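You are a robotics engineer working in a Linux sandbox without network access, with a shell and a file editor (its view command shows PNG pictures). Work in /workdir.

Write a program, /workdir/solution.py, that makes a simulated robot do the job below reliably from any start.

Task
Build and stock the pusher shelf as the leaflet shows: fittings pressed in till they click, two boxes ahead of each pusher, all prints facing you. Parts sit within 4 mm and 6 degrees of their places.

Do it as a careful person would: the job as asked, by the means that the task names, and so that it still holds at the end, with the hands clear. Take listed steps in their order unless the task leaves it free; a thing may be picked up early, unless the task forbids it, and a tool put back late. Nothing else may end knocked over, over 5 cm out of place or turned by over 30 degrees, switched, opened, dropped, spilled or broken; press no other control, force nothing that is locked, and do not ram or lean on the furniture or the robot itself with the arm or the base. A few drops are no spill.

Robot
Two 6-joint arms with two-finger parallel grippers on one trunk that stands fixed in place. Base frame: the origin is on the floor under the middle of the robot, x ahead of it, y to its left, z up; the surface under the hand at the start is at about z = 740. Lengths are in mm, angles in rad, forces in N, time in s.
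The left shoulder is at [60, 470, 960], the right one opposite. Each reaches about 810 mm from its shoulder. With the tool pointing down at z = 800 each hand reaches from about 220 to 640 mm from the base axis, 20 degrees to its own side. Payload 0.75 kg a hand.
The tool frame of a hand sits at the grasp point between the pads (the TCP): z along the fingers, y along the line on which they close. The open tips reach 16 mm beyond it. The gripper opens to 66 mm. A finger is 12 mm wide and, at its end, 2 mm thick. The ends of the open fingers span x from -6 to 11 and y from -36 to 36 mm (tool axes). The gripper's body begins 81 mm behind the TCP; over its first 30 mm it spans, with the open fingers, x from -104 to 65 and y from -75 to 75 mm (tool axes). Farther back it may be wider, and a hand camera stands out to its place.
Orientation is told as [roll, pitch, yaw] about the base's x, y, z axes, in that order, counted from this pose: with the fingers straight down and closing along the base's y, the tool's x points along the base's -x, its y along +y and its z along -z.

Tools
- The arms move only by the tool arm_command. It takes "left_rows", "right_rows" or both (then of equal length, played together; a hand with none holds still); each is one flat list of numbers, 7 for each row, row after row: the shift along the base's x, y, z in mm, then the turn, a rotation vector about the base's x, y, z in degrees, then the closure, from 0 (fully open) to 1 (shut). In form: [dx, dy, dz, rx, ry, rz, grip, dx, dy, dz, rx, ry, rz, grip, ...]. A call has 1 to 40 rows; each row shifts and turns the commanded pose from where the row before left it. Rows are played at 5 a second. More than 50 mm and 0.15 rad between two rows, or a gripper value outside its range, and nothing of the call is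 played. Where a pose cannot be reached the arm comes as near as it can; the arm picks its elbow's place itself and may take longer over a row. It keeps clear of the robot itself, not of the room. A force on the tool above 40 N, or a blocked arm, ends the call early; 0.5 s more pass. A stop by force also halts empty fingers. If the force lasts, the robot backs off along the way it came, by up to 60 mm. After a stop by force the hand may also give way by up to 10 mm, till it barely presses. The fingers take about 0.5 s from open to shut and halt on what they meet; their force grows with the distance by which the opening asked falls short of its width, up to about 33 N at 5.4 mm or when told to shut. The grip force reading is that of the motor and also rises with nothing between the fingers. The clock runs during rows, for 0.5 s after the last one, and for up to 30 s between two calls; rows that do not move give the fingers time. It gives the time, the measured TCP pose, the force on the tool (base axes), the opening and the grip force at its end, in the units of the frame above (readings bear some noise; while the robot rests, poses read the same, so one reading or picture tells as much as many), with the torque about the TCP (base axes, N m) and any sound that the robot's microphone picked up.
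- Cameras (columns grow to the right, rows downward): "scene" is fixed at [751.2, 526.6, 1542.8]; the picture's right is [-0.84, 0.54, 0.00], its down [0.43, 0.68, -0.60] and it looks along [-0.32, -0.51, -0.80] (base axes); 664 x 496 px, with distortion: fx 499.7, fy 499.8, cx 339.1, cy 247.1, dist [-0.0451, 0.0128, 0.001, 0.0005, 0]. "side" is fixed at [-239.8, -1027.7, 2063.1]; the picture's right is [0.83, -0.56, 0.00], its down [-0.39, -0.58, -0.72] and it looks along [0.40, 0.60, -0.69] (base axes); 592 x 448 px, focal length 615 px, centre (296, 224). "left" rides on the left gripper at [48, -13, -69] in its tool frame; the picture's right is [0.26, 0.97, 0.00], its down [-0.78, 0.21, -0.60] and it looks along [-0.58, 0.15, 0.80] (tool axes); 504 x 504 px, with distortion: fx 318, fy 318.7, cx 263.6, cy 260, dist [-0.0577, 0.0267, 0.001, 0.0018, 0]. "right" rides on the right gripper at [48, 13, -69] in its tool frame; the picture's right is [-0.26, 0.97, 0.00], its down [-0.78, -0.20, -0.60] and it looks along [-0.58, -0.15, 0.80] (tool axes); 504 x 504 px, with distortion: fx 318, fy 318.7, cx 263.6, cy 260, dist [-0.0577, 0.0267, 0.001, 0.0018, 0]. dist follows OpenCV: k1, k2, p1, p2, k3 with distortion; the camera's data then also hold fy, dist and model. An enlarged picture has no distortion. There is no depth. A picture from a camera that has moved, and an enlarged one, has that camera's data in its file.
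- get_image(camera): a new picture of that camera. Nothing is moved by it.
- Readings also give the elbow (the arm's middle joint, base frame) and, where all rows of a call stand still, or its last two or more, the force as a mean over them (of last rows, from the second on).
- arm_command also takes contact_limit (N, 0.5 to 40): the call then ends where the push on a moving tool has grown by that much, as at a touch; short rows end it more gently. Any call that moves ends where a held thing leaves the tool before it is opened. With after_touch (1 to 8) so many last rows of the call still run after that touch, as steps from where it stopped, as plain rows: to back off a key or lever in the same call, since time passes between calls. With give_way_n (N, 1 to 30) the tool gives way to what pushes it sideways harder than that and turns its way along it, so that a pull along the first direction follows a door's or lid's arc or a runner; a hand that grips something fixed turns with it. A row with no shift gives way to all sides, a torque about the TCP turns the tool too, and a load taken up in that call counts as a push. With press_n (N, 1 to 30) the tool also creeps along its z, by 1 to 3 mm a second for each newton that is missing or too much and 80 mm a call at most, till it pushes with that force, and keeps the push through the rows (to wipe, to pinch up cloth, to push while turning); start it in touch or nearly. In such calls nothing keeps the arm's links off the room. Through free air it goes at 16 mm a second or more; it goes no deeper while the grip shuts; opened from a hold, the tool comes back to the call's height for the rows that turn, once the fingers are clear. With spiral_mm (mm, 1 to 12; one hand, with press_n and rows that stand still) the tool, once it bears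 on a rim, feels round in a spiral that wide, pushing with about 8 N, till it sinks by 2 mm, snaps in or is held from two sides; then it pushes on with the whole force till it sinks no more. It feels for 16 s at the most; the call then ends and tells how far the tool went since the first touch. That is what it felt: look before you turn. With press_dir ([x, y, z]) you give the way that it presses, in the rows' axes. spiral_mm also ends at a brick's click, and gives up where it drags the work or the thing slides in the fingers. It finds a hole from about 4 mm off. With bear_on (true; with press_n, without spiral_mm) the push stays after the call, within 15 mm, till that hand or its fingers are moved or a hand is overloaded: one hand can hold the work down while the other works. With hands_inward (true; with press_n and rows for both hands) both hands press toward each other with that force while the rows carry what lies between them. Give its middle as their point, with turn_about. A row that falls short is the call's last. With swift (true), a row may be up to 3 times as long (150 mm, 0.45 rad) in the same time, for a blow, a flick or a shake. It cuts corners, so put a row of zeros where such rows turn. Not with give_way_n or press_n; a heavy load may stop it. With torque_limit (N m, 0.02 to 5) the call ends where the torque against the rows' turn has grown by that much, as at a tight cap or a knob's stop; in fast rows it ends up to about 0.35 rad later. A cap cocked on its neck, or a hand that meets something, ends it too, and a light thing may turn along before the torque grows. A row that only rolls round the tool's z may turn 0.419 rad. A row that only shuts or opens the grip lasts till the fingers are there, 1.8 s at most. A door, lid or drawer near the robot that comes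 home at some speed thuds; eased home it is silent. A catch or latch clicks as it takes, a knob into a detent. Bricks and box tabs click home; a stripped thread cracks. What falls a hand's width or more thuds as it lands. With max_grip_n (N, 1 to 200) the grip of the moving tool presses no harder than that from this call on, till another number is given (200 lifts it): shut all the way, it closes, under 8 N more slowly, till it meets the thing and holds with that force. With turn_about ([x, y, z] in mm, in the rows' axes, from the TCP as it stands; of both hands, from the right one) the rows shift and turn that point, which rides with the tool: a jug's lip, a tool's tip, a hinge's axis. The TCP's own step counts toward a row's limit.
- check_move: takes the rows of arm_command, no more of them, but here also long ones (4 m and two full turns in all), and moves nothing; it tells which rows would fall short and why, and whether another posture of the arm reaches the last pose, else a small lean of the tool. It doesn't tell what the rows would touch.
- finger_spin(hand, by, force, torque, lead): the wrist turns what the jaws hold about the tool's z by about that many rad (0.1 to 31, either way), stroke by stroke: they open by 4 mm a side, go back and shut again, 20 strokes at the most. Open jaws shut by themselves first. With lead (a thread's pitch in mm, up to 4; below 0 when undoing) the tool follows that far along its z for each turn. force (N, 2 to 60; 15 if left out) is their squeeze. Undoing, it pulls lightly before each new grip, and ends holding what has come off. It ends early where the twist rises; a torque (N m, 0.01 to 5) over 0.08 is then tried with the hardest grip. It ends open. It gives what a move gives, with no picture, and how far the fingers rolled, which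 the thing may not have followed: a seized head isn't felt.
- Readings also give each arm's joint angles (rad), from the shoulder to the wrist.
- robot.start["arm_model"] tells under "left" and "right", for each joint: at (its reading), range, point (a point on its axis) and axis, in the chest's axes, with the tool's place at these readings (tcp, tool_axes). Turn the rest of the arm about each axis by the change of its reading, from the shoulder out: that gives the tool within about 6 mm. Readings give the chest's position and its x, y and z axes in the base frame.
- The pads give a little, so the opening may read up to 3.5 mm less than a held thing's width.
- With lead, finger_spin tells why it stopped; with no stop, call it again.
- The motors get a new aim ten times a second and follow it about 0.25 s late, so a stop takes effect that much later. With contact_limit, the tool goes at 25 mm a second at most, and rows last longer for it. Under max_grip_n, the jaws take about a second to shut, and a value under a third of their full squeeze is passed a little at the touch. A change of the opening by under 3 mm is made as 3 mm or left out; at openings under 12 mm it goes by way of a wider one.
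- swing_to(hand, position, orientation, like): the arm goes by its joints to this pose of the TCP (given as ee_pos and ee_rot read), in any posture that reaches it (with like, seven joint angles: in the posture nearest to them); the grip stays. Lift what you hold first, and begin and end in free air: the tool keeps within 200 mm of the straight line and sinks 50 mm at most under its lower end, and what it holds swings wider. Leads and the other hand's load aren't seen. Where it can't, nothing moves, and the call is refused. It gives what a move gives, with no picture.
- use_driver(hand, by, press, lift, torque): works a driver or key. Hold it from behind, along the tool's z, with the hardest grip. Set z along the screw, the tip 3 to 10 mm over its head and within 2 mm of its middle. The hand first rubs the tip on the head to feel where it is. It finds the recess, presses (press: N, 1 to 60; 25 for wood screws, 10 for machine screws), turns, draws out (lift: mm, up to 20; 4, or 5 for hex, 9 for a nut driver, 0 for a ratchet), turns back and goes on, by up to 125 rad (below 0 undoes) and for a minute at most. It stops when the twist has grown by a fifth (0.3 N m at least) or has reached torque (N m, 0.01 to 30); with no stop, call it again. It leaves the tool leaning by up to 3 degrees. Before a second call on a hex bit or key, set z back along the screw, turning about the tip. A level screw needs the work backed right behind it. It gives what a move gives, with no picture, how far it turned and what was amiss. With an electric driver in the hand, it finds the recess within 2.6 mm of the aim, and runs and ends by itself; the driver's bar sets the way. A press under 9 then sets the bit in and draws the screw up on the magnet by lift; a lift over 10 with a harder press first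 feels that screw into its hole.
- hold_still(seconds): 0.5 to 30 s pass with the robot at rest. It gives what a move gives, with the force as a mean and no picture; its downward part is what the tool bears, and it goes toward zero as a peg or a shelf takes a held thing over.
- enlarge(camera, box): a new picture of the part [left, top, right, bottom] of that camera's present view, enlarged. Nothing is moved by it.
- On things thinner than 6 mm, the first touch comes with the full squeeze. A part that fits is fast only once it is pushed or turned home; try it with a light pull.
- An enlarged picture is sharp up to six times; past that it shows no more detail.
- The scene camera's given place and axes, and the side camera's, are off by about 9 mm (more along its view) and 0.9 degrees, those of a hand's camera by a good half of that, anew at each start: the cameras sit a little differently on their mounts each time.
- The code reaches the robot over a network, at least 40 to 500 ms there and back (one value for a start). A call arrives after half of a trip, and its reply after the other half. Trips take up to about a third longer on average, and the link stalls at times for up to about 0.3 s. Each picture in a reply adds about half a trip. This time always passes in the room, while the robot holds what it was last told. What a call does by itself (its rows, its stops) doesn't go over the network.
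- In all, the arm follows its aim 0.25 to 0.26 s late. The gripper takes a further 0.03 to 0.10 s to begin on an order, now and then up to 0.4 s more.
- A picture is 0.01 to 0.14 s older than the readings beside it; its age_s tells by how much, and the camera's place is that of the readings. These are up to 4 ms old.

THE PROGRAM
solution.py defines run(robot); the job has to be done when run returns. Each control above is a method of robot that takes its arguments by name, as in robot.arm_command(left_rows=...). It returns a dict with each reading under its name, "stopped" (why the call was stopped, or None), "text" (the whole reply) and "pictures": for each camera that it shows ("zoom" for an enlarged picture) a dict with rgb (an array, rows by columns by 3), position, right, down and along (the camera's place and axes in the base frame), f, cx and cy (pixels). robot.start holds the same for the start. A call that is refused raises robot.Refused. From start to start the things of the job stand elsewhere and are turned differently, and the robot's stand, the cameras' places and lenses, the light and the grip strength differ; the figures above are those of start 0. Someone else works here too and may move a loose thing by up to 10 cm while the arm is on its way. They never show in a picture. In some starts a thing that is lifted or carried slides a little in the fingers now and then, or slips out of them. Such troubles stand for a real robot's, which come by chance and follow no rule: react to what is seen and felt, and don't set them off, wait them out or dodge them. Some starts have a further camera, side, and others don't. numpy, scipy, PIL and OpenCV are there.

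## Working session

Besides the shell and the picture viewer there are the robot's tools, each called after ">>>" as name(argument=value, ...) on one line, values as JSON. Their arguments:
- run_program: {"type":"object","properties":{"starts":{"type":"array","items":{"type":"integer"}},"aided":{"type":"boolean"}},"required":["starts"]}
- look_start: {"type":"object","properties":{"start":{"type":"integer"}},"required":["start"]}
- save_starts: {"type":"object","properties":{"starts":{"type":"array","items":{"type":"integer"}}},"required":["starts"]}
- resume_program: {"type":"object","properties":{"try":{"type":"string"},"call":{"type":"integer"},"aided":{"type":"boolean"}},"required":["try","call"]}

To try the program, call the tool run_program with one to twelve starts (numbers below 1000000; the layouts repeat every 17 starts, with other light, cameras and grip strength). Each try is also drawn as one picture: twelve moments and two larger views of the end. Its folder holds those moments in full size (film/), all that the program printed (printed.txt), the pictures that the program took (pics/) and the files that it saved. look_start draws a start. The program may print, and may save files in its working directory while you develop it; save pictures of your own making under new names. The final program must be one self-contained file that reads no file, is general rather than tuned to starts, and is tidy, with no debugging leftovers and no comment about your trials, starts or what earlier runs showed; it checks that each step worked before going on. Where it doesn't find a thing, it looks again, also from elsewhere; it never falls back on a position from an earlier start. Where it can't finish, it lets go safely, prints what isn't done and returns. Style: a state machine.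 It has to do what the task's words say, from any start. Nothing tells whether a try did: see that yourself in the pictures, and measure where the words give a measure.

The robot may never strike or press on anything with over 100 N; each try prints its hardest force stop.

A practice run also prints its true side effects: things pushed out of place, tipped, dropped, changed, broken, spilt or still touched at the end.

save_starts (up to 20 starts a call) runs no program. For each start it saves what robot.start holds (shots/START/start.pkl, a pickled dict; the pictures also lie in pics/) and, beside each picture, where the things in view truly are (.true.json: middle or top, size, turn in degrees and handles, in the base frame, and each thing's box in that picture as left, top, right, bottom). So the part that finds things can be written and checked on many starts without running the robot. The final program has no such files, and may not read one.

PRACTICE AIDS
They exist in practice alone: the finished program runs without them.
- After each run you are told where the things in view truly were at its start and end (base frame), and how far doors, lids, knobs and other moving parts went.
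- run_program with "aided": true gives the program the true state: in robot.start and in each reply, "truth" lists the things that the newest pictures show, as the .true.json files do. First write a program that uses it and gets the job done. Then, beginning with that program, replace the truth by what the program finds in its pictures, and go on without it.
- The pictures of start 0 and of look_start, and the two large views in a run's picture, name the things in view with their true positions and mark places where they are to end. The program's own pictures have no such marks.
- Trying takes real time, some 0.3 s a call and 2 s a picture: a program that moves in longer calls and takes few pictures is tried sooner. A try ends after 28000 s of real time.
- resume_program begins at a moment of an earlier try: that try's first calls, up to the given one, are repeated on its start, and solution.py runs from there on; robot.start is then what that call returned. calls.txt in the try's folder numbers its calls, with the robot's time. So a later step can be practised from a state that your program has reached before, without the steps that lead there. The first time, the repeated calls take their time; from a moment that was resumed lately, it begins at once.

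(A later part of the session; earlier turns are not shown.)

```bash
cd /workdir; cat src/e_plan.py
```

```text
# ---------------------------------------------------------------------------------------------- planning

BUILDER, HELPER = "right", "left"
OTHER = {"left": "right", "right": "left"}
HOME = {side: solve_joints(side, shift(330, 400 * SIGN[side], 1040) @ TOOL_DOWN) for side in SIGN}
FACING_ROBOT = -90 * DEG
UNFIT = -1000.0

Leg = namedtuple("Leg", "side grip target")
Plan = namedtuple("Plan", "score thing step legs")


def levelled(tools):
    """Tool poses rolled about the fingertips until these are at one height, and kept above the table."""
    roll = np.arctan(tools[..., Z, Y] / np.minimum(tools[..., Z, Z], -1e-6))
    tips = tools @ shift(*TIP) @ turn(X, -roll)
    return shift(z=np.maximum(TABLE - 1 - tips[..., Z, 3] + 4.8 * abs(tips[..., Z, X]), 0)) @ tips @ shift(*-TIP)


def one_grip(family, index):
    return family._replace(pose=family.pose[index], merit=family.merit[index])


class World:
    """Where everything is, and what the arms can do among it."""

    def __init__(self, arms):
        self.arms = arms
        self.deck = self.stand = None
        self.things = []
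        self.bounds = np.array([[200.0, -520.0], [850.0, 580.0]])
        self.random = np.random.default_rng(0)

    @property
    def holders(self):
        return {arm.load.thing: arm for arm in self.arms.values() if arm.load}

    @property
    def built(self):
        return [thing for thing in self.things if thing.base and thing.base is self.deck]

    @property
    def loose(self):
        """The parts that are still to be built in and that no hand holds."""
        wanted = {step.kind for step in STEPS}
        return [thing for thing in self.things if thing.kind in wanted and thing not in (*self.built, *self.holders)]

    @property
    def aboard(self):
        """The parts that are on the deck, in their seats or not."""
        return self.built + [thing for thing in self.loose if not thing.base and thing.hull.gap(self.deck.hull, 5) < 5
                             and thing.hull.corners()[..., Z].min() > TABLE + 3]

    def local_pose(self, thing):
        """A thing's pose in the frame of what carries it: a tool, a base or the table."""
        return self.holders[thing].load.pose if thing in self.holders else thing.seat if thing.base else thing.pose

    def set_local_poses(self, poses):
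        """Sets such poses, and moves held and seated things along with what carries them."""
        for thing, pose in poses.items():
            thing.pose = pose
        for thing, arm in self.holders.items():
            arm.load = arm.load._replace(pose=poses.get(thing, arm.load.pose))
            thing.pose = arm.tool @ arm.load.pose
        for thing in self.things:
            if thing.base:
                thing.put_on(thing.base, poses.get(thing, thing.seat))

    def on_deck(self, thing):
        return invert(self.deck.pose) @ thing.pose

    def expect_in_stand(self, kinds):
        for kind in kinds:
            self.things.append(Thing(kind, None))
            self.things[-1].put_on(self.stand, IN_STAND[kind])

    def obstacles(self, *left_out):
        """The things, what may stand beyond them to either side, and the plate that the arms stand on."""
        (_, right), (_, left) = self.bounds
        beyond = blocks(BLACK, (200, 1000, right - 400, right - 45, TABLE, TABLE + 90),
                        (200, 1000, left + 45, left + 400, TABLE, TABLE + 40))
        return join([thing.hull for thing in self.things if thing not in (*left_out, *self.holders)]) + beyond + ROBOT_PLATE

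    # -- single poses and ways between them

    def rate(self, side, ways, opening, obstacles, touched=None):
        """How good each way (a row of tool poses) is: the room around the hand, in the joints, and little lean."""
        joints = solve_joints(side, ways)
        room = joint_room(joints).min(1)
        scores = np.full(len(ways), UNFIT)
        fit_ones = np.flatnonzero((room > 0) & (ways[:, :, Z, Z].max(1) < -0.6))
        body = arm_blocks(side, joints[fit_ones], opening)
        gap = body.gap(obstacles, 8).min(1, initial=8)
        clear = (gap > 0.5) & (HAND.at(ways[fit_ones]).gap(TABLE_TOP + self.deck.hull, 6).min(1, initial=6) > 5)
        if touched:
            clear &= body.gap(touched, 2).min(1, initial=2) > 1
        lean = np.arccos(-ways[fit_ones, -1, Z, Z].clip(-1, 1))
        scores[fit_ones] = np.where(clear, 4 * np.sqrt(abs(gap)) + 20 * np.minimum(room[fit_ones], 0.3) - 7 * lean, UNFIT)
        return scores

    def route(self, arm, goal):
        """Joint angles that lead the arm clear of everything to its goal, or None."""
        side, start = arm.side, arm.joints
        obstacles = self.obstacles() + TABLE_TOP + self.arms[OTHER[side]].blocks().grown(20)
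        ends = np.array([start, goal])
        tools, end_gaps = tool_pose(side, ends), arm.blocks(ends).gap(obstacles, 25)

        def is_clear(first, last, care):
            joints = np.linspace(first, last, int(abs(last - first).max() / 0.03) + 2)
            away = norm(apply(tool_pose(side, joints), TIP)[:, None] - apply(tools, TIP))
            needed = np.minimum(18 * care, (end_gaps - 3 + 0.25 * care * away).min(1))
            return (arm.blocks(joints).gap(obstacles, 20) >= needed).all()

        def exits(end, tool, care):
            options = solve_joints(side, np.array([raised(side, tool @ shift(z=-back), height) for back, height
                                                   in ((0, 40), (0, 90), (0, 150), (80, 0), (80, 70))]))
            return [end] + [joints for joints in options if joint_room(joints) > -0.1 and is_clear(end, joints, care)]

        for care in (1, 0.45):
            pairs = list(itertools.product(*(exits(end, tool, care) for end, tool in zip(ends, tools))))
            ways = [[start, first, *via, last, goal] for first, last in pairs
                    for via in ([], [HOME[side]], [(HOME[side] + (first + last) / 2) / 2])]
            for way in sorted(ways, key=lambda way: norm(np.diff(way, axis=0) * [3, 3, 3, 1, 1, 0.5]).sum()):
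                if all(is_clear(first, last, care) for first, last in zip(way[1:-2], way[2:-1])):
                    return [last for first, last in zip(way, way[1:]) if abs(last - first).max() > 1e-4] or [goal]
        return None

    def viewpoint(self, arm, target, azimuth, elevation, distance, roll=0.0, points=None, also=NOTHING):
        """Joint angles from which the hand's camera sees the target about as asked, and sees these points."""
        tried = np.array(list(itertools.product((0, -15, 15, -30, 30, -50, 50), (0, -10, 10, -20, 20), (0, -50, 50, 110), (0, -35, 35))))
        azimuths, elevations, distances, rolls = (tried + (azimuth, elevation, distance, roll)).T
        cameras = (shift(*target) @ turn(Z, azimuths * DEG) @ turn(Y, elevations * DEG) @ shift(x=-distances)
                   @ turn(X, rolls * DEG) @ turn(Y, -18 * DEG) @ make_pose([[0, 0, 1], [1, 0, 0], [0, 1, 0]], (0, 0, 0)))
        joints = solve_joints(arm.side, cameras @ invert(arm.mount))
        costs = norm(tried * [1, 1.3, 0.25, 0.6])
        obstacles = self.obstacles() + TABLE_TOP + also.grown(15)
        best, least = None, np.inf
        for k in (k for k in np.argsort(costs) if joint_room(joints[k]) > 0.08):
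            if costs[k] >= least:
                break
            if arm.blocks(joints[k]).gap(obstacles, 31) > 30:
                hidden = 0
                if points is not None:
                    rays = points - cameras[k, :3, 3]
                    scene = join([thing.parts for thing in self.things]) + also
                    hidden = (scene.trace(cameras[k, :3, 3], unit(rays))[0] < norm(rays) - 3).mean()
                if costs[k] + 120 * hidden < least:
                    best, least = joints[k], costs[k] + 120 * hidden
        return best

    def touch(self, side, thing, point, slide=(0, 0, 0)):
        """The best grip, with its merit, for the shut fingertips to press on a point of a thing and slide it."""
        place = apply(thing.pose, point)
        toward = np.arctan2(*(place - SHOULDER[side])[1::-1])
        way, lean, spin = np.array(list(itertools.product((0, -30, 30), range(0, 51, 5), range(0, 360, 20)))).T * DEG
        tips = turn(Z, toward + way) @ turn(Y, -lean) @ turn(Z, spin) @ TOOL_DOWN
        tools = shift(*place[:2], place[Z] + 4.8 * abs(tips[:, Z, X])) @ tips @ shift(*-TIP)
        under = thing.shape.hull.at(shift(z=-4) @ thing.pose)
        scores = self.rate(side, np.stack([shift(z=30) @ tools, tools], 1), 0, self.obstacles(thing, self.deck), under)
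        scores += np.minimum(self.rate(side, shift(*slide) @ tools[:, None], 0, self.obstacles(thing, self.deck)), 0)
        thinnest = thing.shape.hull.halves[-1, :2].argmin()
        if thing.shape.hull.halves[-1, thinnest] < 3 and thing.pose[Z, Z] > 0.9:
            scores += UNFIT * (abs(tools[:, :3, Y] @ thing.pose[:3, thinnest]) > 0.45)
        scores -= 8 * lean + 0.5 * abs(solve_joints(side, tools)[:, 5] - self.arms[side].joints[5])
        return Grip(invert(thing.pose) @ tools[scores.argmax()], 0, 0, scores.max())

    # -- grips

    def pick_scores(self, side, thing, pose, wanted=None):
        """For each family of grips, how well each (wanted) one takes the thing at this pose."""
        scores, obstacles = [], self.obstacles(thing)
        for k, family in enumerate(GRIPS[thing.kind]):
            tools = pose @ family.pose
            chosen = (abs(tools[:, Z, Y]) < 0.2) & (tools[:, Z, Z] < -0.6) & (True if wanted is None else wanted[k] > UNFIT / 2)
            ways = shift(z=np.array([50, 22, 0])) @ levelled(tools[chosen])[:, None]
            scores.append(np.full(len(tools), UNFIT))
            scores[k][chosen] = family.merit[chosen] + self.rate(side, ways, family.opening, obstacles, thing.shape.hull.at(pose))
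        return scores

    def seat_scores(self, thing, step, flip):
        """The same for bringing the thing to its seat."""
        poses = self.deck.pose @ way_in(step) @ turn(Z, flip)
        yielding = [other for other in self.built if (step.kind, other.kind) == ("fence", "track")
                    or step.kind == "strip" or step.kind in BOX_LOOKS and abs(other.seat - step.seat)[X, 3] < 5]
        obstacles = self.obstacles(thing, self.deck, *yielding)
        scores = [np.full(len(family.pose), UNFIT) for family in GRIPS[thing.kind]]
        for k, family in enumerate(GRIPS[thing.kind][:2 if thing.kind == "track" else 1]):
            scores[k] = family.merit + self.rate(BUILDER, poses @ family.pose[:, None], family.width + 7, obstacles)
        return scores

    @staticmethod
    def best_grip(thing, *score_lists):
        sums = [sum(scores) for scores in zip(*score_lists)]
        k = int(np.argmax([scores.max() for scores in sums]))
        return sums[k].max(), one_grip(GRIPS[thing.kind][k], sums[k].argmax())

    @staticmethod
    def good_grips(thing, scores, count):
        ranked = sorted(((score, k, i) for k, family in enumerate(scores) for i, score in enumerate(family)
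                         if score > UNFIT / 2), reverse=True)
        return [(score, one_grip(GRIPS[thing.kind][k], i)) for score, k, i in ranked[:count]]

    # -- whole transfers

    def spots(self, thing, up, obstacles, sides):
        """Free places within these arms' reach where the thing could lie with a given side up, the best first."""
        places = self.random.uniform(*self.bounds, (12000, 2))
        reaches = np.array([norm(places - SHOULDER[side][:2]) for side in sides])
        yaws = self.random.integers(0, 4, len(places)) * np.pi / 2 + self.random.choice([0, 0, 0, -0.3, 0.3, 0.75], len(places))
        poses = on_table(*places.T, yaws) @ max(thing.shape.rests, key=lambda rest: rest[Z, :3] @ up)
        corners = np.array([apply(poses, corner)[:, :2] for corner in thing.shape.hull.corners().reshape(-1, 3)])
        inside = ((corners >= self.bounds[0]) & (corners <= self.bounds[1])).all((0, 2)) & (reaches.max(0) < 700)
        gaps = thing.shape.hull.at(poses[inside]).gap(obstacles, 30)
        costs = np.maximum(reaches, 540).sum(0)[inside] + 0.1 * norm(places[inside] - thing.pose[:2, 3]) - 3 * gaps
        return [poses[inside][k] for k in np.argsort(costs)[:1500] if gaps[k] > 11]

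    def plan_by_table(self, thing, seats=None, keep_out=NOTHING):
        """Puts the thing down where the builder can take it for its seat; without seats, just out of the way."""
        best = Plan(UNFIT, thing, None, [])
        for side in SIGN:
            picks = self.pick_scores(side, thing, thing.pose)
            if max(map(np.max, picks)) < UNFIT / 2:
                continue
            tested = 0
            for pose in self.spots(thing, thing.pose[Z, :3], self.obstacles(thing) + keep_out, (side, BUILDER if seats else side))[:400]:
                score, grip = self.best_grip(thing, picks, self.pick_scores(side, thing, pose, picks))
                if seats and score > best.score:
                    score = min(score, max(self.best_grip(thing, seat, self.pick_scores(BUILDER, thing, pose, seat))[0] for seat in seats))
                if score > best.score:
                    best = Plan(score, thing, None, [Leg(side, grip, pose)])
                tested += best.score > UNFIT / 2
                if tested > 50:
                    break
        return best

    def plan_put_down(self, arm):
        """Gets rid of what an arm holds: back into the stand, or onto a free place."""
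        thing, grip, _ = arm.load
        obstacles = self.obstacles(thing)
        slots = [self.stand.pose @ IN_STAND[thing.kind]] if thing.kind in IN_STAND else []
        for poses in (slots, self.spots(thing, -grip.pose[:3, Z], obstacles, [arm.side])):
            tools = np.array(poses).reshape(-1, 1, 4, 4) @ grip.pose
            scores = self.rate(arm.side, shift(z=np.array([50, 22, 0])) @ tools, grip.opening, obstacles)
            if scores.max(initial=UNFIT) > UNFIT / 2:
                return Plan(scores.max(), thing, None, [Leg(arm.side, grip, poses[scores.argmax()])])
        raise Trouble(f"there is no place to put the {thing.kind} down")

    def plan_drag(self, thing):
        """Draws a flat thing with a fingertip to where a hand can take it."""
        best = Plan(UNFIT, thing, None, [])
        middle = thing.shape.hull.poses[-1, :3, 3] + thing.shape.hull.halves[-1] * np.round(thing.pose[Z, :3])
        for side, bearing, length in itertools.product(SIGN, np.arange(0, 360, 20) * DEG, (50, 90, 130, 170)):
            slide = length * np.array([np.cos(bearing), np.sin(bearing), 0])
            poses = between(thing.pose, shift(*slide) @ thing.pose, 8)
            gaps = thing.shape.hull.at(poses).gap(self.obstacles(thing), 25)
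            score = max(map(np.max, self.pick_scores(side, thing, poses[-1]))) + 0.3 * gaps[2:].min() - length / 40
            if score > best.score and gaps.min() > min(8, gaps[0] - 1):
                grip = self.touch(side, thing, middle, slide)
                if grip.merit > UNFIT / 2:
                    best = Plan(score, thing, None, [Leg(side, grip, poses)])
        return best

    def meeting(self, thing, grips):
        """The best pose in the air for the thing to pass between hands with these grips, and its score."""
        left, right = (grips[side].pose[:3, Z] for side in ("left", "right"))
        down, across = unit(left + right), unit(right - left)
        upright = make_pose([np.cross(across, -down), across, -down], (0, 0, 0))
        middle = np.mean([apply(grip.pose, TIP) for grip in grips.values()], 0)
        x, y, yaw, pitch, roll = np.array(list(itertools.product(
            (380, 470), (-40, 40), (-0.7, -0.35, 0, 0.35, 0.7), (0, -0.35, -0.7), (-0.4, 0, 0.4)))).T
        poses = shift(x, y, TABLE + 190) @ turn(Z, yaw) @ turn(Y, pitch) @ turn(X, roll) @ upright @ shift(*-middle)
        joints = {side: solve_joints(side, (poses @ grip.pose)[:, None] @ shift(z=np.array([0, -70]))) for side, grip in grips.items()}
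        room = np.minimum(*(joint_room(way).min(1) for way in joints.values()))
        for k in (k for k in np.argsort(-room)[:6] if room[k] > 0.05):
            bodies = [arm_blocks(side, joints[side][k, 0], grips[side].opening) for side in SIGN]
            if (bodies[0].gap(bodies[1], 8) > 7
                    and (bodies[0] + bodies[1] + thing.shape.hull.at(poses[k])).gap(self.obstacles(thing), 26) > 25):
                return 20 * min(room[k], 0.3), poses[k]
        return UNFIT, None

    def handovers(self, thing, giver, held, taken):
        """Ways to pass the thing from one of the held grips to one of the taken ones: score, both grips, pose."""
        pairs = []
        for (first, give), (second, take) in itertools.product(held, taken):
            if -0.5 < give.pose[:3, Z] @ take.pose[:3, Z] < 0.62 and norm(apply(give.pose, TIP) - apply(take.pose, TIP)) > 25:
                pairs.append((first + second, give, take))
        found = []
        for score, give, take in sorted(pairs, key=lambda pair: -pair[0])[:400]:
            hands = [(fingers(grip.opening) + HAND).at(grip.pose) for grip in (give, take)]
            gap = hands[0].gap(hands[1], 25)
            if gap > 10:
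                room, pose = self.meeting(thing, {giver: give, OTHER[giver]: take})
                if pose is not None:
                    found.append((score + room + 0.3 * gap - 13.5, give, take, pose))
                if len(found) > 12:
                    break
        return found

    def plan_by_hand(self, thing, step, picks, seat, flip):
        """Passes the thing from the helper to the builder; if need be from the builder to the helper first."""
        target = step.seat @ turn(Z, flip)
        finals = self.good_grips(thing, seat, 40)
        plans = [Plan(score, thing, step, [Leg(HELPER, give, pose), Leg(BUILDER, take, target)]) for score, give, take, pose
                 in self.handovers(thing, HELPER, self.good_grips(thing, picks[HELPER], 80), finals)]
        if not plans and max(map(np.max, picks[BUILDER])) > UNFIT / 2:
            every = self.good_grips(thing, [family.merit + self.random.uniform(8, 14, len(family.merit))
                                            for family in GRIPS[thing.kind]], 400)
            for score, middle, take, second in self.handovers(thing, HELPER, every, finals[:10]):
                plans += [Plan(min(score, other) - 5, thing, step,
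                               [Leg(BUILDER, give, first), Leg(HELPER, middle, second), Leg(BUILDER, take, target)])
                          for other, give, _, first in self.handovers(thing, BUILDER, self.good_grips(thing, picks[BUILDER], 40), [(12, middle)])]
        return max(plans, key=lambda plan: plan.score, default=Plan(UNFIT, thing, step, []))

    def plan_part(self, steps, things, direct_only=False):
        """The best plan to bring one of the things toward the seat of one of the steps."""
        flips = (0, np.pi) if things[0].kind in REVERSIBLE else (0,)
        seats = [(step, flip, self.seat_scores(things[0], step, flip)) for step in steps for flip in flips]
        seats = [entry for entry in seats if max(map(np.max, entry[2])) > UNFIT / 2]
        picks = {thing: {side: self.pick_scores(side, thing, thing.pose) for side in SIGN} for thing in things}
        plans = [Plan(UNFIT, None, None, [])]
        for thing, (step, flip, seat) in itertools.product(things, seats):
            score, grip = self.best_grip(thing, picks[thing][BUILDER], seat)
            plans.append(Plan(score, thing, step, [Leg(BUILDER, grip, step.seat @ turn(Z, flip))]))
        for thing in sorted(things, key=lambda thing: -max(map(np.max, picks[thing][HELPER] + picks[thing][BUILDER]))):
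            if direct_only or not seats or max(plan.score for plan in plans) > 14:
                break
            first = [entry for entry in seats if entry[0] is seats[0][0]]
            if thing.pose[Z, Z] > 0.9 and thing.kind not in IN_STAND:
                plan = self.plan_by_table(thing, [seat for _, _, seat in first])
                plans.append(plan._replace(score=plan.score - 4 - 10 * thing.moves))
            if max(plan.score for plan in plans) < 14:
                for step, flip, seat in first:
                    plan = self.plan_by_hand(thing, step, picks[thing], seat, flip)
                    plans.append(plan._replace(score=plan.score - 8))
        if seats and not direct_only and max(plan.score for plan in plans) < UNFIT / 2:
            plans += [self.plan_drag(thing) for thing in things if thing.hull.corners()[..., Z].max() < TABLE + 20]
        best = max(plans, key=lambda plan: plan.score)
        return best if best.score > UNFIT / 2 else None

    # -- the deck's place

    @staticmethod
    def stretch(deck_poses):
        """How far the builder has to reach for the far side of the deck."""
        return norm(apply(deck_poses, (DIVIDER_X[0], -10, 0))[..., :2] - SHOULDER[BUILDER][:2])

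    @property
    def deck_is_placed(self):
        """Whether it faces the robot within reach; once the building is under way, more is let pass."""
        stretch, askew, gap = (680, 12 * DEG, -5) if len(self.built) > 3 else (655, 4 * DEG, 8)
        return (self.stretch(self.deck.pose) < stretch and abs(wrap(yaw_of(self.deck.pose) - FACING_ROBOT)) < askew
                and self.deck.hull.gap(self.stand.hull, 20) > gap)

    def deck_way(self):
        """Poses that slide and turn the deck to a place within reach; for each, the things in its way."""
        (x, y), yaw = self.deck.pose[:2, 3], yaw_of(self.deck.pose)
        angle = wrap(FACING_ROBOT - yaw)
        hull = self.deck.shape.hull
        fixed = join([thing.hull for thing in self.things if thing.kind in ("stand", "leaflet")])
        loose = [thing for thing in self.loose if not thing.base]
        grid = np.array(list(itertools.product(np.arange(380, 660, 12.0), np.arange(-240, 140, 15.0))))
        goals = on_table(*grid.T, FACING_ROBOT)
        ends = grid[(self.stretch(goals) < 642) & (hull.at(goals).gap(fixed, 25) > 22)]
        pivots = np.array([[x, y]])
        if abs(angle) > 12 * DEG:
            turning = hull.at(on_table(grid[:, :1], grid[:, 1:], yaw + np.linspace(0, angle, 9))).gap(fixed, 30).min(1)
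            pivots = np.concatenate([pivots, grid[turning > min(12, turning.max() - 2)]])

        def way(pivot, end):
            marks = np.array([(x, y, yaw), (*pivot, yaw), (*pivot, yaw + angle), (*end, yaw + angle)])
            marks = marks[[0, 3]] if len(pivots) == 1 else marks
            return on_table(*np.concatenate([marks[:1]] + [np.linspace(a, b, int(norm((b - a) * [1, 1, 145]) / 12) + 2)[1:]
                                                            for a, b in zip(marks, marks[1:])]).T)

        def length(pivot, end):
            return norm(pivot - (x, y)) + norm(end - pivot) + 0.8 * max(self.stretch(on_table(*end, FACING_ROBOT)), 600)

        options = [(pivot, end) for pivot in pivots for end in sorted(ends, key=lambda end: length(pivot, end))[:60 // len(pivots) + 2]]
        best, least = None, np.inf
        for pivot, end in sorted(options, key=lambda option: length(*option))[:300]:
            poses = way(pivot, end)
            swept = hull.at(poses)
            gaps = swept.gap(fixed, 8)
            if length(pivot, end) < least and gaps.min() >= min(7, gaps[0] - 1):
                gaps = np.array([swept.gap(thing.hull, 14) for thing in loose])
                blocked = gaps < np.minimum(13, gaps[:, :1] - 1)
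                cost = length(pivot, end) + sum((50 if thing.kind == "track" else 110) * row.any() for thing, row in zip(loose, blocked))
                if cost < least:
                    best, least = (poses, [[loose[i] for i in np.flatnonzero(column)] for column in blocked.T]), cost
        if best is None:
            raise Trouble("there is no room to bring the deck within reach")
        return best

    def plan_stroke(self, poses):
        """The hand and grip that take the deck farthest along these poses, and the poses that they manage."""
        riders = join([thing.shape.hull.at(thing.seat) for thing in self.built])
        obstacles, plans = self.obstacles(self.deck, *self.built), []
        for side, family in itertools.product(SIGN, GRIPS["deck"]):
            usable = np.flatnonzero((fingers(family.opening) + HAND).at(family.pose).gap(riders, 3) > 2)
            ways = poses @ family.pose[usable, None]
            counts = np.cumprod(joint_room(solve_joints(side, ways)) > 0.05, 1).sum(1)
            marks = np.linspace(0, np.maximum(counts - 1, 0), 7, axis=1).astype(int)
            ways, ends = ways[np.arange(len(ways))[:, None], marks], poses[marks[:, -1]]
            levers, travel = apply(ways[:, 0], TIP)[:, :2] - poses[0, :2, 3], unit(ends[:, :2, 3] - poses[0, :2, 3])
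            askew = (abs(levers[:, X] * travel[:, Y] - levers[:, Y] * travel[:, X])
                     + 2 * norm(levers) * np.minimum(abs(wrap(yaw_of(ends) - yaw_of(poses[0]))), 0.4))
            scores = 0.5 * self.rate(side, np.concatenate([shift(z=40) @ ways[:, :1], ways], 1), family.opening, obstacles)
            scores += 14 * counts / len(poses) + family.merit[usable] - askew / 8 + UNFIT * (counts < min(4, len(poses)))
            scores += self.random.normal(0, 0.3 * min(self.deck.moves, 5), len(scores))
            plans += [Plan(scores[k], self.deck, None, [Leg(side, one_grip(family, usable[k]), poses[:counts[k]])])
                      for k in np.flatnonzero(scores > UNFIT / 4)]
        return max(plans, key=lambda plan: plan.score, default=None)

    def plan_clearing(self, things, keep_out):
        """Takes one of the things out of a zone, or else takes away a box that fills its only place."""
        boxes = [thing for thing in self.loose if thing.kind in BOX_LOOKS]
        for thing in things:
            plan = self.plan_by_table(thing, keep_out=keep_out)
            if plan.score > UNFIT / 2:
                return plan
        for thing, box in itertools.product(things, boxes):
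            if box is not thing and box.moves < 2:
                without = copy.copy(self)
                without.things = [other for other in self.things if other is not box]
                wish = without.plan_by_table(thing, keep_out=keep_out)
                if wish.score > UNFIT / 2:
                    places = [thing.shape.hull.at(pose).grown(15) for pose in (thing.pose, wish.legs[0].target)]
                    plan = self.plan_by_table(box, keep_out=keep_out + join(places))
                    if plan.score > UNFIT / 2:
                        return plan
        return None

    def plan_deck(self, track_steps):
        """What to do next to get the deck to its place: slide it, or clear its way."""
        poses, blockers = self.deck_way()
        free = next((k for k, things in enumerate(blockers) if things), len(poses))
        if free == len(poses):
            return self.plan_stroke(poses)
        in_the_way = list(dict.fromkeys(thing for things in blockers for thing in things))
        tracks = [thing for thing in in_the_way if thing.kind == "track"]
        squared = abs(wrap(yaw_of(poses[0]) - FACING_ROBOT)) < 6 * DEG
        seating = self.plan_part(track_steps, tracks, direct_only=True) if tracks and squared else None
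        if seating and seating.score > 25:
            return seating
        swept = join([self.deck.shape.hull.at(pose).grown(4) for pose in (*poses[::2], poses[-1])])
        return self.plan_clearing(in_the_way, swept) or free > 4 and self.plan_stroke(poses[:free - 1]) or seating
```

```bash
cd /workdir; sed -n 1,290p src/g_job.py
```

```text
# --------------------------------------------------------------------------------------------------- job

# How the helper best looks at a part that goes in: azimuth, elevation and distance.
OUTLOOKS = {"fence": (-65, 28, 300), "strip": (-55, 28, 300), "flag": (-50, 28, 330)}
# How high over its seat a fitting may be let go, and how hard a part is pressed in the fingers and under them.
ENTERED = {"track": 4.7, "divider": 3.3, "fence": 6, "strip": 8, "flag": 5}
PRESS_HELD = {"track": 8, "divider": 26, "fence": 26, "strip": 12, "flag": 26}
PRESS_FREE = {**dict.fromkeys(CLICKING, 32), "strip": 12, **dict.fromkeys(BOX_LOOKS, 9)}


class Job:
    """The state machine.  Each state is a method that does one step, checks it and gives the next state."""

    TROUBLES = 25

    def __init__(self, robot):
        self.link = Link(robot)
        self.arms = {side: Arm(self.link, side) for side in SIGN}
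        self.world = World(self.arms)
        self.eyes = Eyes(self.link, self.world)
        self.builder, self.helper = self.arms[BUILDER], self.arms[HELPER]
        self.todo = list(STEPS)
        self.unread = []
        self.plan = self.focus = None
        self.troubles = self.retries = self.presses = 0

    def run(self, state=None):
        state = state or self.calibrate
        while state:
            try:
                state = state()
            except Trouble as trouble:
                print(f"Trouble: {trouble}")
                self.troubles += 1
                state = self.recover if self.troubles < self.TROUBLES + 4 else self.report if state == self.give_up else self.give_up

    # -- moving about

    def move(self, arm, joints):
        """Takes an arm along a free route; the other arm makes room if it has nothing to hold."""
        other = self.arms[OTHER[arm.side]]
        crowded = arm.blocks(joints).gap(other.blocks(), 40) < 40
        route = None if crowded and not other.load else self.world.route(arm, joints)
        if route is None and not other.load:
            self.send_home(other)
            route = self.world.route(arm, joints)
        if route is None:
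            raise Trouble(f"the {arm.side} arm has no free way")
        arm.follow(route)

    def send_home(self, arm):
        if abs(arm.joints - HOME[arm.side]).max() > 0.1:
            route = self.world.route(arm, HOME[arm.side])
            if route is None:
                raise Trouble(f"the {arm.side} arm has no free way home")
            arm.follow(route)

    def hover(self, arm, tool, heights=(70, 95, 120, 150)):
        """Brings the tool to the least height above a pose at which all is clear, with the other arm out of the way."""
        other = self.arms[OTHER[arm.side]]
        if not other.load and arm.blocks(solve_joints(arm.side, tool)).gap(other.blocks(), 60) < 60:
            self.send_home(other)
        options = [solve_joints(arm.side, raised(arm.side, tool, height)) for height in heights]
        gaps = arm.blocks(np.array(options)).gap(self.world.obstacles(), 18)
        self.move(arm, options[gaps.argmax()])

    def tour(self, viewpoints, centre=(0, 0), sides=SIGN):
        """Views from each of these viewpoints, about a centre, that the free arms can take."""
        views = []
        for arm in (self.arms[side] for side in sides if not self.arms[side].load):
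            sign = SIGN[arm.side]
            arm.open_to(FULL_OPENING)
            for x, y, *angles in np.array(viewpoints) * [1, sign, sign, 1, 1, sign]:
                joints = self.world.viewpoint(arm, (centre[X] + x, centre[Y] + y, TABLE), *angles)
                if joints is not None:
                    self.move(arm, joints)
                    views.append(self.eyes.look(arm))
            self.send_home(arm)
        return views

    def missing(self, *kinds):
        """How many things of each kind are needed but not known."""
        needed = Counter(step.kind for step in self.todo if not kinds or step.kind in kinds)
        return needed - Counter(thing.kind for thing in self.world.things if thing not in self.world.built)

    def varied(self, viewpoints):
        """After a trouble, things are looked at from other places than before."""
        return np.array(viewpoints) + self.world.random.normal(0, (25, 25, 15, 5, 15, 10), np.shape(viewpoints)) * (self.troubles > 0)

    def note_prints(self, views, things):
        self.unread += [box for box in things if box.kind in BOX_LOOKS and read_prints(views, box, self.world.things) < 0.5]

    # -- states: getting to know the table

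    def calibrate(self):
        """Finds each camera's place on its hand."""
        for arm in self.arms.values():
            arm.offsets = arm.usual_offsets = np.zeros(6)
            arm.rise(max(1040 - arm.tool[Z, 3], 1))
        for arm in self.arms.values():
            arm.follow([HOME[arm.side]])
        for arm in self.arms.values():
            arm.follow([solve_joints(arm.side, shift(560, 220 * SIGN[arm.side], 1050) @ turn(Y, -45 * DEG) @ TOOL_DOWN)])
            widths = {}
            for opening in (40, 16):
                arm.open_to(opening)
                widths[self.eyes.look(arm)] = arm.width
            if share(calibrate_mount(arm, widths)) < 0.4:
                raise Trouble(f"the {arm.side} camera does not show the fingers clearly")
        return self.survey

    def survey(self):
        """Calibrates the joints on the deck, and finds everything on the table."""
        world, eyes = self.world, self.eyes
        world.things = []
        views = self.tour(self.varied(TABLE_VIEWS))
        sightings = sight_deck(views)
        if not sightings:
            raise Trouble("the deck is not to be seen")
        closer = self.tour(self.varied(DECK_VIEWS), np.median([pose[:2, 3] for pose in sightings.values()], 0))
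        views += closer
        world.deck = calibrate_on_deck(self.arms, {**sightings, **sight_deck(closer)})
        world.things = [world.deck]
        eyes.recalibrate(views, (8, 5, 3, 3))
        eyes.find(views, {"stand": 1, **self.missing(*BOX_LOOKS)}, TABLE_REGION)
        eyes.recalibrate(views, (8, 5, 3, 3))
        world.stand = next((thing for thing in world.things if thing.kind == "stand"), None)
        if world.stand is None or self.missing(*BOX_LOOKS).total() > 1:
            world.stand = None
            raise Trouble("the stand and the boxes are not all to be seen")
        eyes.find_stand_parts(views)
        eyes.find(views, self.missing(), TABLE_REGION)
        corners = join([thing.hull for thing in world.things]).corners()[..., :2]
        world.bounds = np.array([corners.min((0, 1)) - [0, 15], corners.max((0, 1))])
        eyes.find_leaflet(views)
        self.note_prints(views, world.loose)
        return self.search if self.missing() else self.choose

    def search(self):
        """Looks again: around the place where something went wrong, and then all over the table."""
        world, views, known = self.world, [], list(self.world.things)
        if self.focus is not None:
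            views = self.tour(self.varied(CLOSE_VIEWS), self.focus, sorted(SIGN, key=lambda side: norm(SHOULDER[side][:2] - self.focus))[:1])
            self.eyes.audit(views)
            self.eyes.find(views, self.missing(), self.focus + [[-230], [230]], toppled=True)
        if self.missing() or self.focus is None:
            views += self.tour(self.varied(TABLE_VIEWS))
            world.expect_in_stand(self.missing(*IN_STAND))
            self.eyes.audit(views)
            self.eyes.find(views, self.missing(), TABLE_REGION, toppled=True)
        self.note_prints(views, [thing for thing in world.things if thing not in known])
        self.focus = None
        return self.choose

    def read_box(self):
        """Looks squarely at both broad faces of a box whose front is in doubt."""
        box, views = self.plan.thing, []
        arm = self.arms[self.plan.legs[0].side]
        arm.open_to(FULL_OPENING)
        for normal in (box.pose[:3, Y], -box.pose[:3, Y]):
            points = box.middle + 16 * normal + np.outer((-20, 0, 20), box.pose[:3, Z])
            joints = self.world.viewpoint(arm, box.middle, np.arctan2(normal[Y], normal[X]) / DEG + 180, 55, 260, points=points)
            if joints is not None and normal[Z] > -0.5:
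                self.move(arm, joints)
                views.append(self.eyes.look(arm))
                self.eyes.confirm(views[-1:], box)
        read_prints(views, box, self.world.things)
        self.unread.remove(box)
        return self.choose

    # -- states: bringing a part

    def choose(self):
        world, self.plan, self.retries = self.world, None, 0
        if not self.todo or self.troubles >= self.TROUBLES:
            return self.park
        steps = [step for step in self.todo if step.stage == self.todo[0].stage]
        things = [thing for thing in world.loose if thing.kind == steps[0].kind]
        things = [thing for thing in things if thing in world.aboard] or things
        if not things:
            raise Trouble(f"no {steps[0].kind} is known")
        if world.deck_is_placed:
            self.plan = world.plan_part(steps, things)
        else:
            self.plan = world.plan_deck([step for step in self.todo if step.kind == "track"])
        if not self.plan:
            raise Trouble(f"there is no way to go on with the {steps[0].name}")
        return self.read_box if self.plan.thing in self.unread else self.reach

    def reach(self):
        """Brings the fingers to their grip on the thing, looking twice on the way down."""
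        thing, (side, grip, _) = self.plan.thing, self.plan.legs[0]
        arm = self.arms[side]

        def goal(height=0.0):
            return shift(z=height) @ (levelled(thing.pose @ grip.pose) if grip.width else thing.pose @ grip.pose)

        arm.open_to(max(grip.opening, 45))
        self.hover(arm, goal())
        expected = thing.middle
        self.eyes.confirm([self.eyes.look(arm)], thing, afresh=True)
        if norm(thing.middle - expected) > 12:
            raise Trouble(f"the {thing.kind} has been moved")
        arm.open_to(grip.opening)
        arm.go_straight(goal(22))
        if grip.width:
            self.eyes.confirm([self.eyes.look(arm)], thing)
        arm.home_in(goal(20), tolerance=1.5, tries=2)
        arm.go_straight(goal(0.5), 8.0)
        if norm(arm.home_in(goal(), tolerance=1.2)) > 4.5:
            raise Trouble(f"the {side} hand does not get down to the {thing.kind}")
        return self.slide_deck if thing is self.world.deck else self.pick if grip.width else self.drag

    def pick(self):
        side, grip, _ = self.plan.legs[0]
        self.arms[side].take(self.plan.thing, grip)
        self.arms[side].rise(45)
        return self.next_leg()

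    def next_leg(self):
        return self.hand_over if len(self.plan.legs) > 1 else self.insert if self.plan.step else self.set_down

    def drag(self):
        """Draws a flat thing along the table under the fingertips."""
        thing, (side, _, poses) = self.plan.thing, self.plan.legs[0]
        arm = self.arms[side]
        arm.push(6)
        arm.haul(poses[-1] @ invert(poses[0]) @ arm.tool)
        arm.ease()
        arm.rise(70)
        thing.pose = poses[-1]
        self.forget(thing)
        self.plan = None
        return self.search

    def slide_deck(self):
        """Takes the deck's weight, and slides and turns it in short moves, making up for how far it trails."""
        world, deck, (side, grip, poses) = self.world, self.world.deck, self.plan.legs[0]
        arm, gripped = self.arms[side], apply(grip.pose, TIP)
        deck.moves += 1
        arm.open_to(0)
        if not grip.width - 4 < arm.width < grip.width + 4:
            raise Trouble(f"the {side} hand has missed the deck")
        floor = apply(arm.tool, TIP)[Z]
        burden = arm.take_weight()
        for pose in (*poses[2:-1:2], *[poses[-1]] * 4):
            if norm(difference(deck.pose, pose) * [1, 1, 0, 0, 0, 150]) < 6:
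                continue
            lead = yaw_of(invert(deck.pose) @ arm.tool @ invert(grip.pose))
            tips = apply(invert(deck.pose) @ arm.tool, TIP)
            if abs(lead) > 28 * DEG or norm(tips - gripped) > 20:
                break
            before = arm.tool
            arm.go_straight(pose @ shift(*tips[:2], floor + 3) @ turn(Z, lead) @ shift(*-gripped - (0, 0, TABLE)) @ grip.pose, 10.0)
            world.set_local_poses({deck: flattened(arm.tool @ invert(before) @ deck.pose)})
            views = [self.eyes.look(arm)]
            found = self.eyes.measure(views, {**self.eyes.landmarks(views, deck), deck: BORNE}, (40, *FAR))[deck]
            world.set_local_poses({deck: flattened(deck.pose)})
            if found < FOUND:
                break
        arm.aim = arm.aim + burden
        arm.go_straight(shift(z=floor - apply(arm.tool, TIP)[Z]) @ arm.tool, 6.0, free=False)
        arm.let_go(grip.opening - grip.width)
        arm.rise(75)
        self.eyes.confirm([self.eyes.look(arm)], deck, afresh=True)
        return self.choose

    def hand_over(self):
        thing, (giving, taking, *rest) = self.plan.thing, self.plan.legs
        giver, taker = self.arms[giving.side], self.arms[taking.side]

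        def goal(distance):
            return thing.pose @ taking.grip.pose @ shift(z=-distance)

        self.move(giver, solve_joints(giver.side, giving.target @ giving.grip.pose))
        taker.open_to(taking.grip.opening)
        self.move(taker, solve_joints(taker.side, goal(65)))
        self.eyes.confirm([self.eyes.look(taker), self.eyes.look(giver)], thing, afresh=True)
        taker.go_straight(goal(22))
        taker.home_in(goal(22), tolerance=1.5, tries=2)
        taker.go_straight(goal(0), 10.0)
        taker.home_in(goal(0), tolerance=1.2, tries=2)
        taker.take(thing, taking.grip)
        self.plan = self.plan._replace(legs=[taking, *rest])
        giver.let_go(16)
        giver.go_straight(giver.tool @ shift(z=-giving.grip.opening - 25))
        return self.next_leg()
```

```bash
cd /workdir; sed -n 291,540p src/g_job.py
```

```text
    def set_down(self):
        """Puts the held thing on a free place, or back into the stand."""
        world, thing, (side, _, target) = self.world, self.plan.thing, self.plan.legs[0]
        arm = self.arms[side]
        slot = invert(world.stand.pose) @ target if thing.shape.hull.at(target).gap(world.stand.hull, 1) < 0 else None

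        def goal(height):
            return shift(z=height) @ (target if slot is None else world.stand.pose @ slot) @ invert(arm.load.pose)

        self.hover(arm, goal(0), (40, 70, 100))
        if slot is not None:
            views = [self.eyes.look(arm)]
            self.eyes.measure(views, self.eyes.landmarks(views, world.stand), NEAR)
        arm.go_straight(goal(15))
        arm.home_in(goal(14), tolerance=2.5 if slot is None else 1.0)
        arm.go_straight(goal(-1), 6.0, free=False)
        if (arm.tool - goal(0))[Z, 3] > 8 and self.retries < 5:
            raise Trouble(f"the {thing.kind} does not get down")
        arm.ease()
        arm.let_go(12)
        thing.pose, thing.moves = shift(*(thing.pose - target)[:2, 3]) @ target, thing.moves + 1
        if slot is not None:
            thing.put_on(world.stand, slot)
        arm.rise(75)
        self.eyes.confirm([self.eyes.look(arm)], thing, afresh=True)
        return self.choose

    # -- states: building a part in

    def post_helper(self, thing, poses):
        """Puts the helper's camera where it sees the foot of a thing that is about to take these poses."""
        world = self.world
        corners = thing.shape.hull[:1].at(poses[-1]).corners()[0]
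        points = corners[corners[:, Z].argsort()[:4]] + [0, 0, 14]
        tools = poses[[0, -1]] @ invert(thing.pose) @ self.builder.tool
        builder = join([arm_blocks(BUILDER, joints, self.builder.width) for joints in solve_joints(BUILDER, tools)])
        self.helper.open_to(FULL_OPENING)
        joints = world.viewpoint(self.helper, points.mean(0), *OUTLOOKS.get(thing.kind, (-60, 35, 300)), points=points, also=builder)
        if joints is None:
            raise Trouble(f"the place of the {thing.kind} cannot be watched")
        self.move(self.helper, joints)

    def sight(self, thing, afresh=False):
        """Measures a thing against the deck with both cameras; gives its pose in the deck's frame."""
        views = [self.eyes.look(self.builder), self.eyes.look(self.helper, (thing.middle + thing.pose[:3, 3]) / 2)]
        self.eyes.confirm(views, self.world.deck, thing, afresh=afresh)
        return self.world.on_deck(thing)

    def line_up(self, thing, pose, tolerance):
        """Brings the held thing to a pose over the deck, by sight, till looking again changes little."""
        arm, world = self.builder, self.world

        def is_near(first, second):
            return abs(difference(first, second) * [1, 1, 0.5, 40, 40, 70]).max() < tolerance

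        def approach():
            goal = world.deck.pose @ pose @ invert(arm.load.pose)
            gap = difference(arm.tool, goal)
            if norm(gap[:3]) > 6 or norm(gap[3:5]) > 1.2 * DEG:
                arm.go_straight(shift(z=1) @ goal, 12.0)
            arm.home_in(goal, arm.load.pose[:3, 3], 0.9 * tolerance, 6, 0.4)

        approach()
        for _ in range(3):
            expected, seen = world.on_deck(thing), self.sight(thing)
            if not is_near(seen, pose):
                approach()
            if is_near(seen, pose) or is_near(seen, expected):
                break

    def insert(self):
        """Brings the part over its seat, where the helper watches it."""
        thing, arm, deck = self.plan.thing, self.builder, self.world.deck
        ways = deck.pose @ self.way_in()
        self.hover(arm, ways[0] @ invert(arm.load.pose), (0, 25, 50, 80))
        self.post_helper(thing, ways)
        self.sight(thing, afresh=True)
        self.presses = 0
        return self.stock if thing.kind in BOX_LOOKS else self.fit_in

    def way_in(self):
        return way_in(self.plan.step) @ invert(self.plan.step.seat) @ self.plan.legs[0].target

    def fit_in(self):
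        """Lowers a fitting into its pocket and presses it.

        If one end stays on the rim, it is drawn toward the other end; if all of it does, the hand feels for the way in.
        """
        thing, step, arm, deck = self.plan.thing, self.plan.step, self.builder, self.world.deck
        _, low, home = self.way_in()
        clicks, rim = self.link.clicks, DECK_TOP - step.seat[Z, 3]
        self.line_up(thing, low, 0.9)
        arm.go_straight(shift(*deck.pose[:3, :3] @ (home - low)[:3, 3]) @ arm.tool, 3.0, free=False)
        for attempt in range(3):
            arm.press(PRESS_HELD[thing.kind], arm.load.pose[:3, 3])
            arm.ease()
            if self.link.clicks > clicks:
                self.release(self.plan.legs[0].target)
                return self.step_done
            seen = self.sight(thing)
            half = thing.shape.length * thing.shape.hull.halves[0] * (thing.kind != "flag")
            ends = apply(seen, [-half, half])
            heights = ends[:, Z] - step.seat[Z, 3]
            if (heights.mean() if thing.kind == "track" else heights.max()) < ENTERED[thing.kind]:
                self.release(between(seen, self.plan.legs[0].target, 2)[1])
                return self.press_home if thing.kind in CLICKING else self.check
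            if attempt < 2 and heights.min() < rim - 2.5:
                toward = deck.pose[:3, :3] @ unit((ends[heights.argmin()] - ends[heights.argmax()]) * [1, 1, 0])
                arm.push(5)
                arm.haul(shift(*8 * toward) @ arm.tool)
            elif attempt == 0:
                arm.feel_in(10)
            else:
                break
        raise Trouble(f"the {step.name} does not go in")

    def release(self, seat):
        """Lets go of a fitting and draws back; the leaning strip is first nudged upright, so that it drops home."""
        thing, arm, deck = self.plan.thing, self.builder, self.world.deck
        arm.let_go(5)
        thing.put_on(deck, seat)
        if thing.kind == "strip":
            arm.go_straight(shift(*3 * deck.pose[:3, Y]) @ arm.tool, 4.0, free=False)
        arm.go_straight(arm.tool @ shift(z=-25), 10.0)
        arm.rise(40)

    def stock(self):
        """Pushes the pusher back with the box, and lowers the box behind the fence."""
        thing, arm, world = self.plan.thing, self.builder, self.world
        high, back, down = self.way_in()
        ahead = [box for box in world.built if box.kind == thing.kind]

        def reaches(pose):
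            arm.go_straight(world.deck.pose @ pose @ invert(arm.load.pose), 6.0, free=False)
            return world.on_deck(thing)[Z, 3] < pose[Z, 3] + 6

        self.line_up(thing, high, 2.0)
        reaches(back)
        for box in ahead:
            box.put_on(world.deck, shift(y=33) @ self.plan.step.seat)
        for _ in range(3):
            self.line_up(thing, back, 1.5)
            if reaches(shift(z=-20) @ back) and reaches(down):
                arm.let_go(8)
                thing.put_on(world.deck, self.plan.step.seat)
                for box in ahead:
                    box.put_on(world.deck, shift(y=28) @ self.plan.step.seat)
                arm.rise(45)
                return self.press_home if ahead else self.check
            arm.rise(max(back[Z, 3] - world.on_deck(thing)[Z, 3], 1))
        raise Trouble(f"the {self.plan.step.name} does not go down")

    def press_home(self):
        """Presses a part down with the shut fingertips: till it clicks, or till it stands in its seat."""
        thing, arm = self.plan.thing, self.builder
        self.presses += 1
        top = 10 if thing.kind == "track" else thing.shape.hull.corners()[..., Z].max()
        grip = self.world.touch(BUILDER, thing, (0, 0, top))
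        if grip.merit < UNFIT / 2:
            raise Trouble(f"the {thing.kind} cannot be reached to press it")
        arm.open_to(0)
        self.hover(arm, thing.pose @ grip.pose, (35, 60, 90))
        arm.go_straight(shift(z=16) @ thing.pose @ grip.pose, 12.0)
        arm.home_in(shift(z=15) @ thing.pose @ grip.pose, tolerance=1.5, tries=2)
        clicks = self.link.clicks
        arm.go_straight(thing.pose @ grip.pose, 5.0, free=False)
        arm.press(PRESS_FREE[thing.kind])
        arm.ease()
        arm.rise(60)
        thing.put_on(self.world.deck, between(thing.seat, self.plan.legs[0].target, 2)[1])
        return self.step_done if self.link.clicks > clicks else self.check

    def check(self):
        """Looks at a part that was let go without a click: it is in its seat, is pressed again or is taken up anew."""
        thing, target = self.plan.thing, self.plan.legs[0].target
        self.post_helper(thing, thing.pose[None])
        error = abs(difference(target, self.sight(thing)))
        is_near = error[:2].max() < 3.8 and norm(error[3:]) < 20 * DEG
        height = 0.7 if thing.kind in CLICKING else 2.5
        if is_near and error[Z] < height and norm(error[3:]) < 5.5 * DEG and (thing.kind not in CLICKING or self.presses > 1):
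            return self.step_done
        if is_near and self.presses < 3:
            return self.press_home
        print(f"The {self.plan.step.name} is not in its seat.")
        self.troubles += 1
        thing.base = None
        return self.choose

    def step_done(self):
        if self.plan.thing.kind in CLICKING:
            self.plan.thing.put_on(self.world.deck, self.plan.legs[0].target)
        self.todo.remove(self.plan.step)
        print(f"The {self.plan.step.name} is in.")
        return self.choose

    # -- states: after a trouble, and at the end

    def forget(self, thing):
        """Strikes a part whose place is in doubt off the list; the search begins where it was last."""
        self.focus = thing.middle[:2]
        if thing is not self.world.deck and thing.base is not self.world.stand:
            self.world.things.remove(thing)

    def recover(self):
        """Draws the hands back; a part that is still held is tried again, and then put down."""
        world = self.world
        for arm in self.arms.values():
            if not arm.holding:
                arm.let_go(10)
        for arm in sorted(self.arms.values(), key=lambda arm: arm.holding):
            near = join([thing.hull for thing in world.things if world.holders.get(thing) is not arm]) + TABLE_TOP
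            if arm.blocks().gap(near, 25) < 25:
                arm.back_off()
        if world.stand is None:
            return self.calibrate if self.troubles < 4 else self.report
        for thing, arm in world.holders.items():
            self.retries += 1
            if self.retries > 2 or self.troubles >= self.TROUBLES:
                self.plan = world.plan_put_down(arm)
            return self.next_leg()
        if self.plan:
            self.forget(self.plan.thing)
        self.plan = None
        return self.search if self.troubles < self.TROUBLES else self.park

    def give_up(self):
        """Lowers what is still held till it rests on something, and lets go."""
        for thing, arm in self.world.holders.items():
            arm.send([(0, 0, -10, 0, 0, 0)] * int((thing.hull.corners()[..., Z].min() - TABLE) / 10 + 2), contact_limit=6)
            arm.let_go(12)
            arm.back_off()
        return self.report

    def park(self):
        for arm in self.arms.values():
            self.send_home(arm)
        return self.report

    def report(self):
        print("Not done: " + ", ".join(step.name for step in self.todo) if self.todo else "The shelf is built and stocked.")
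        return None


def run(robot):
    Job(robot).run()
```

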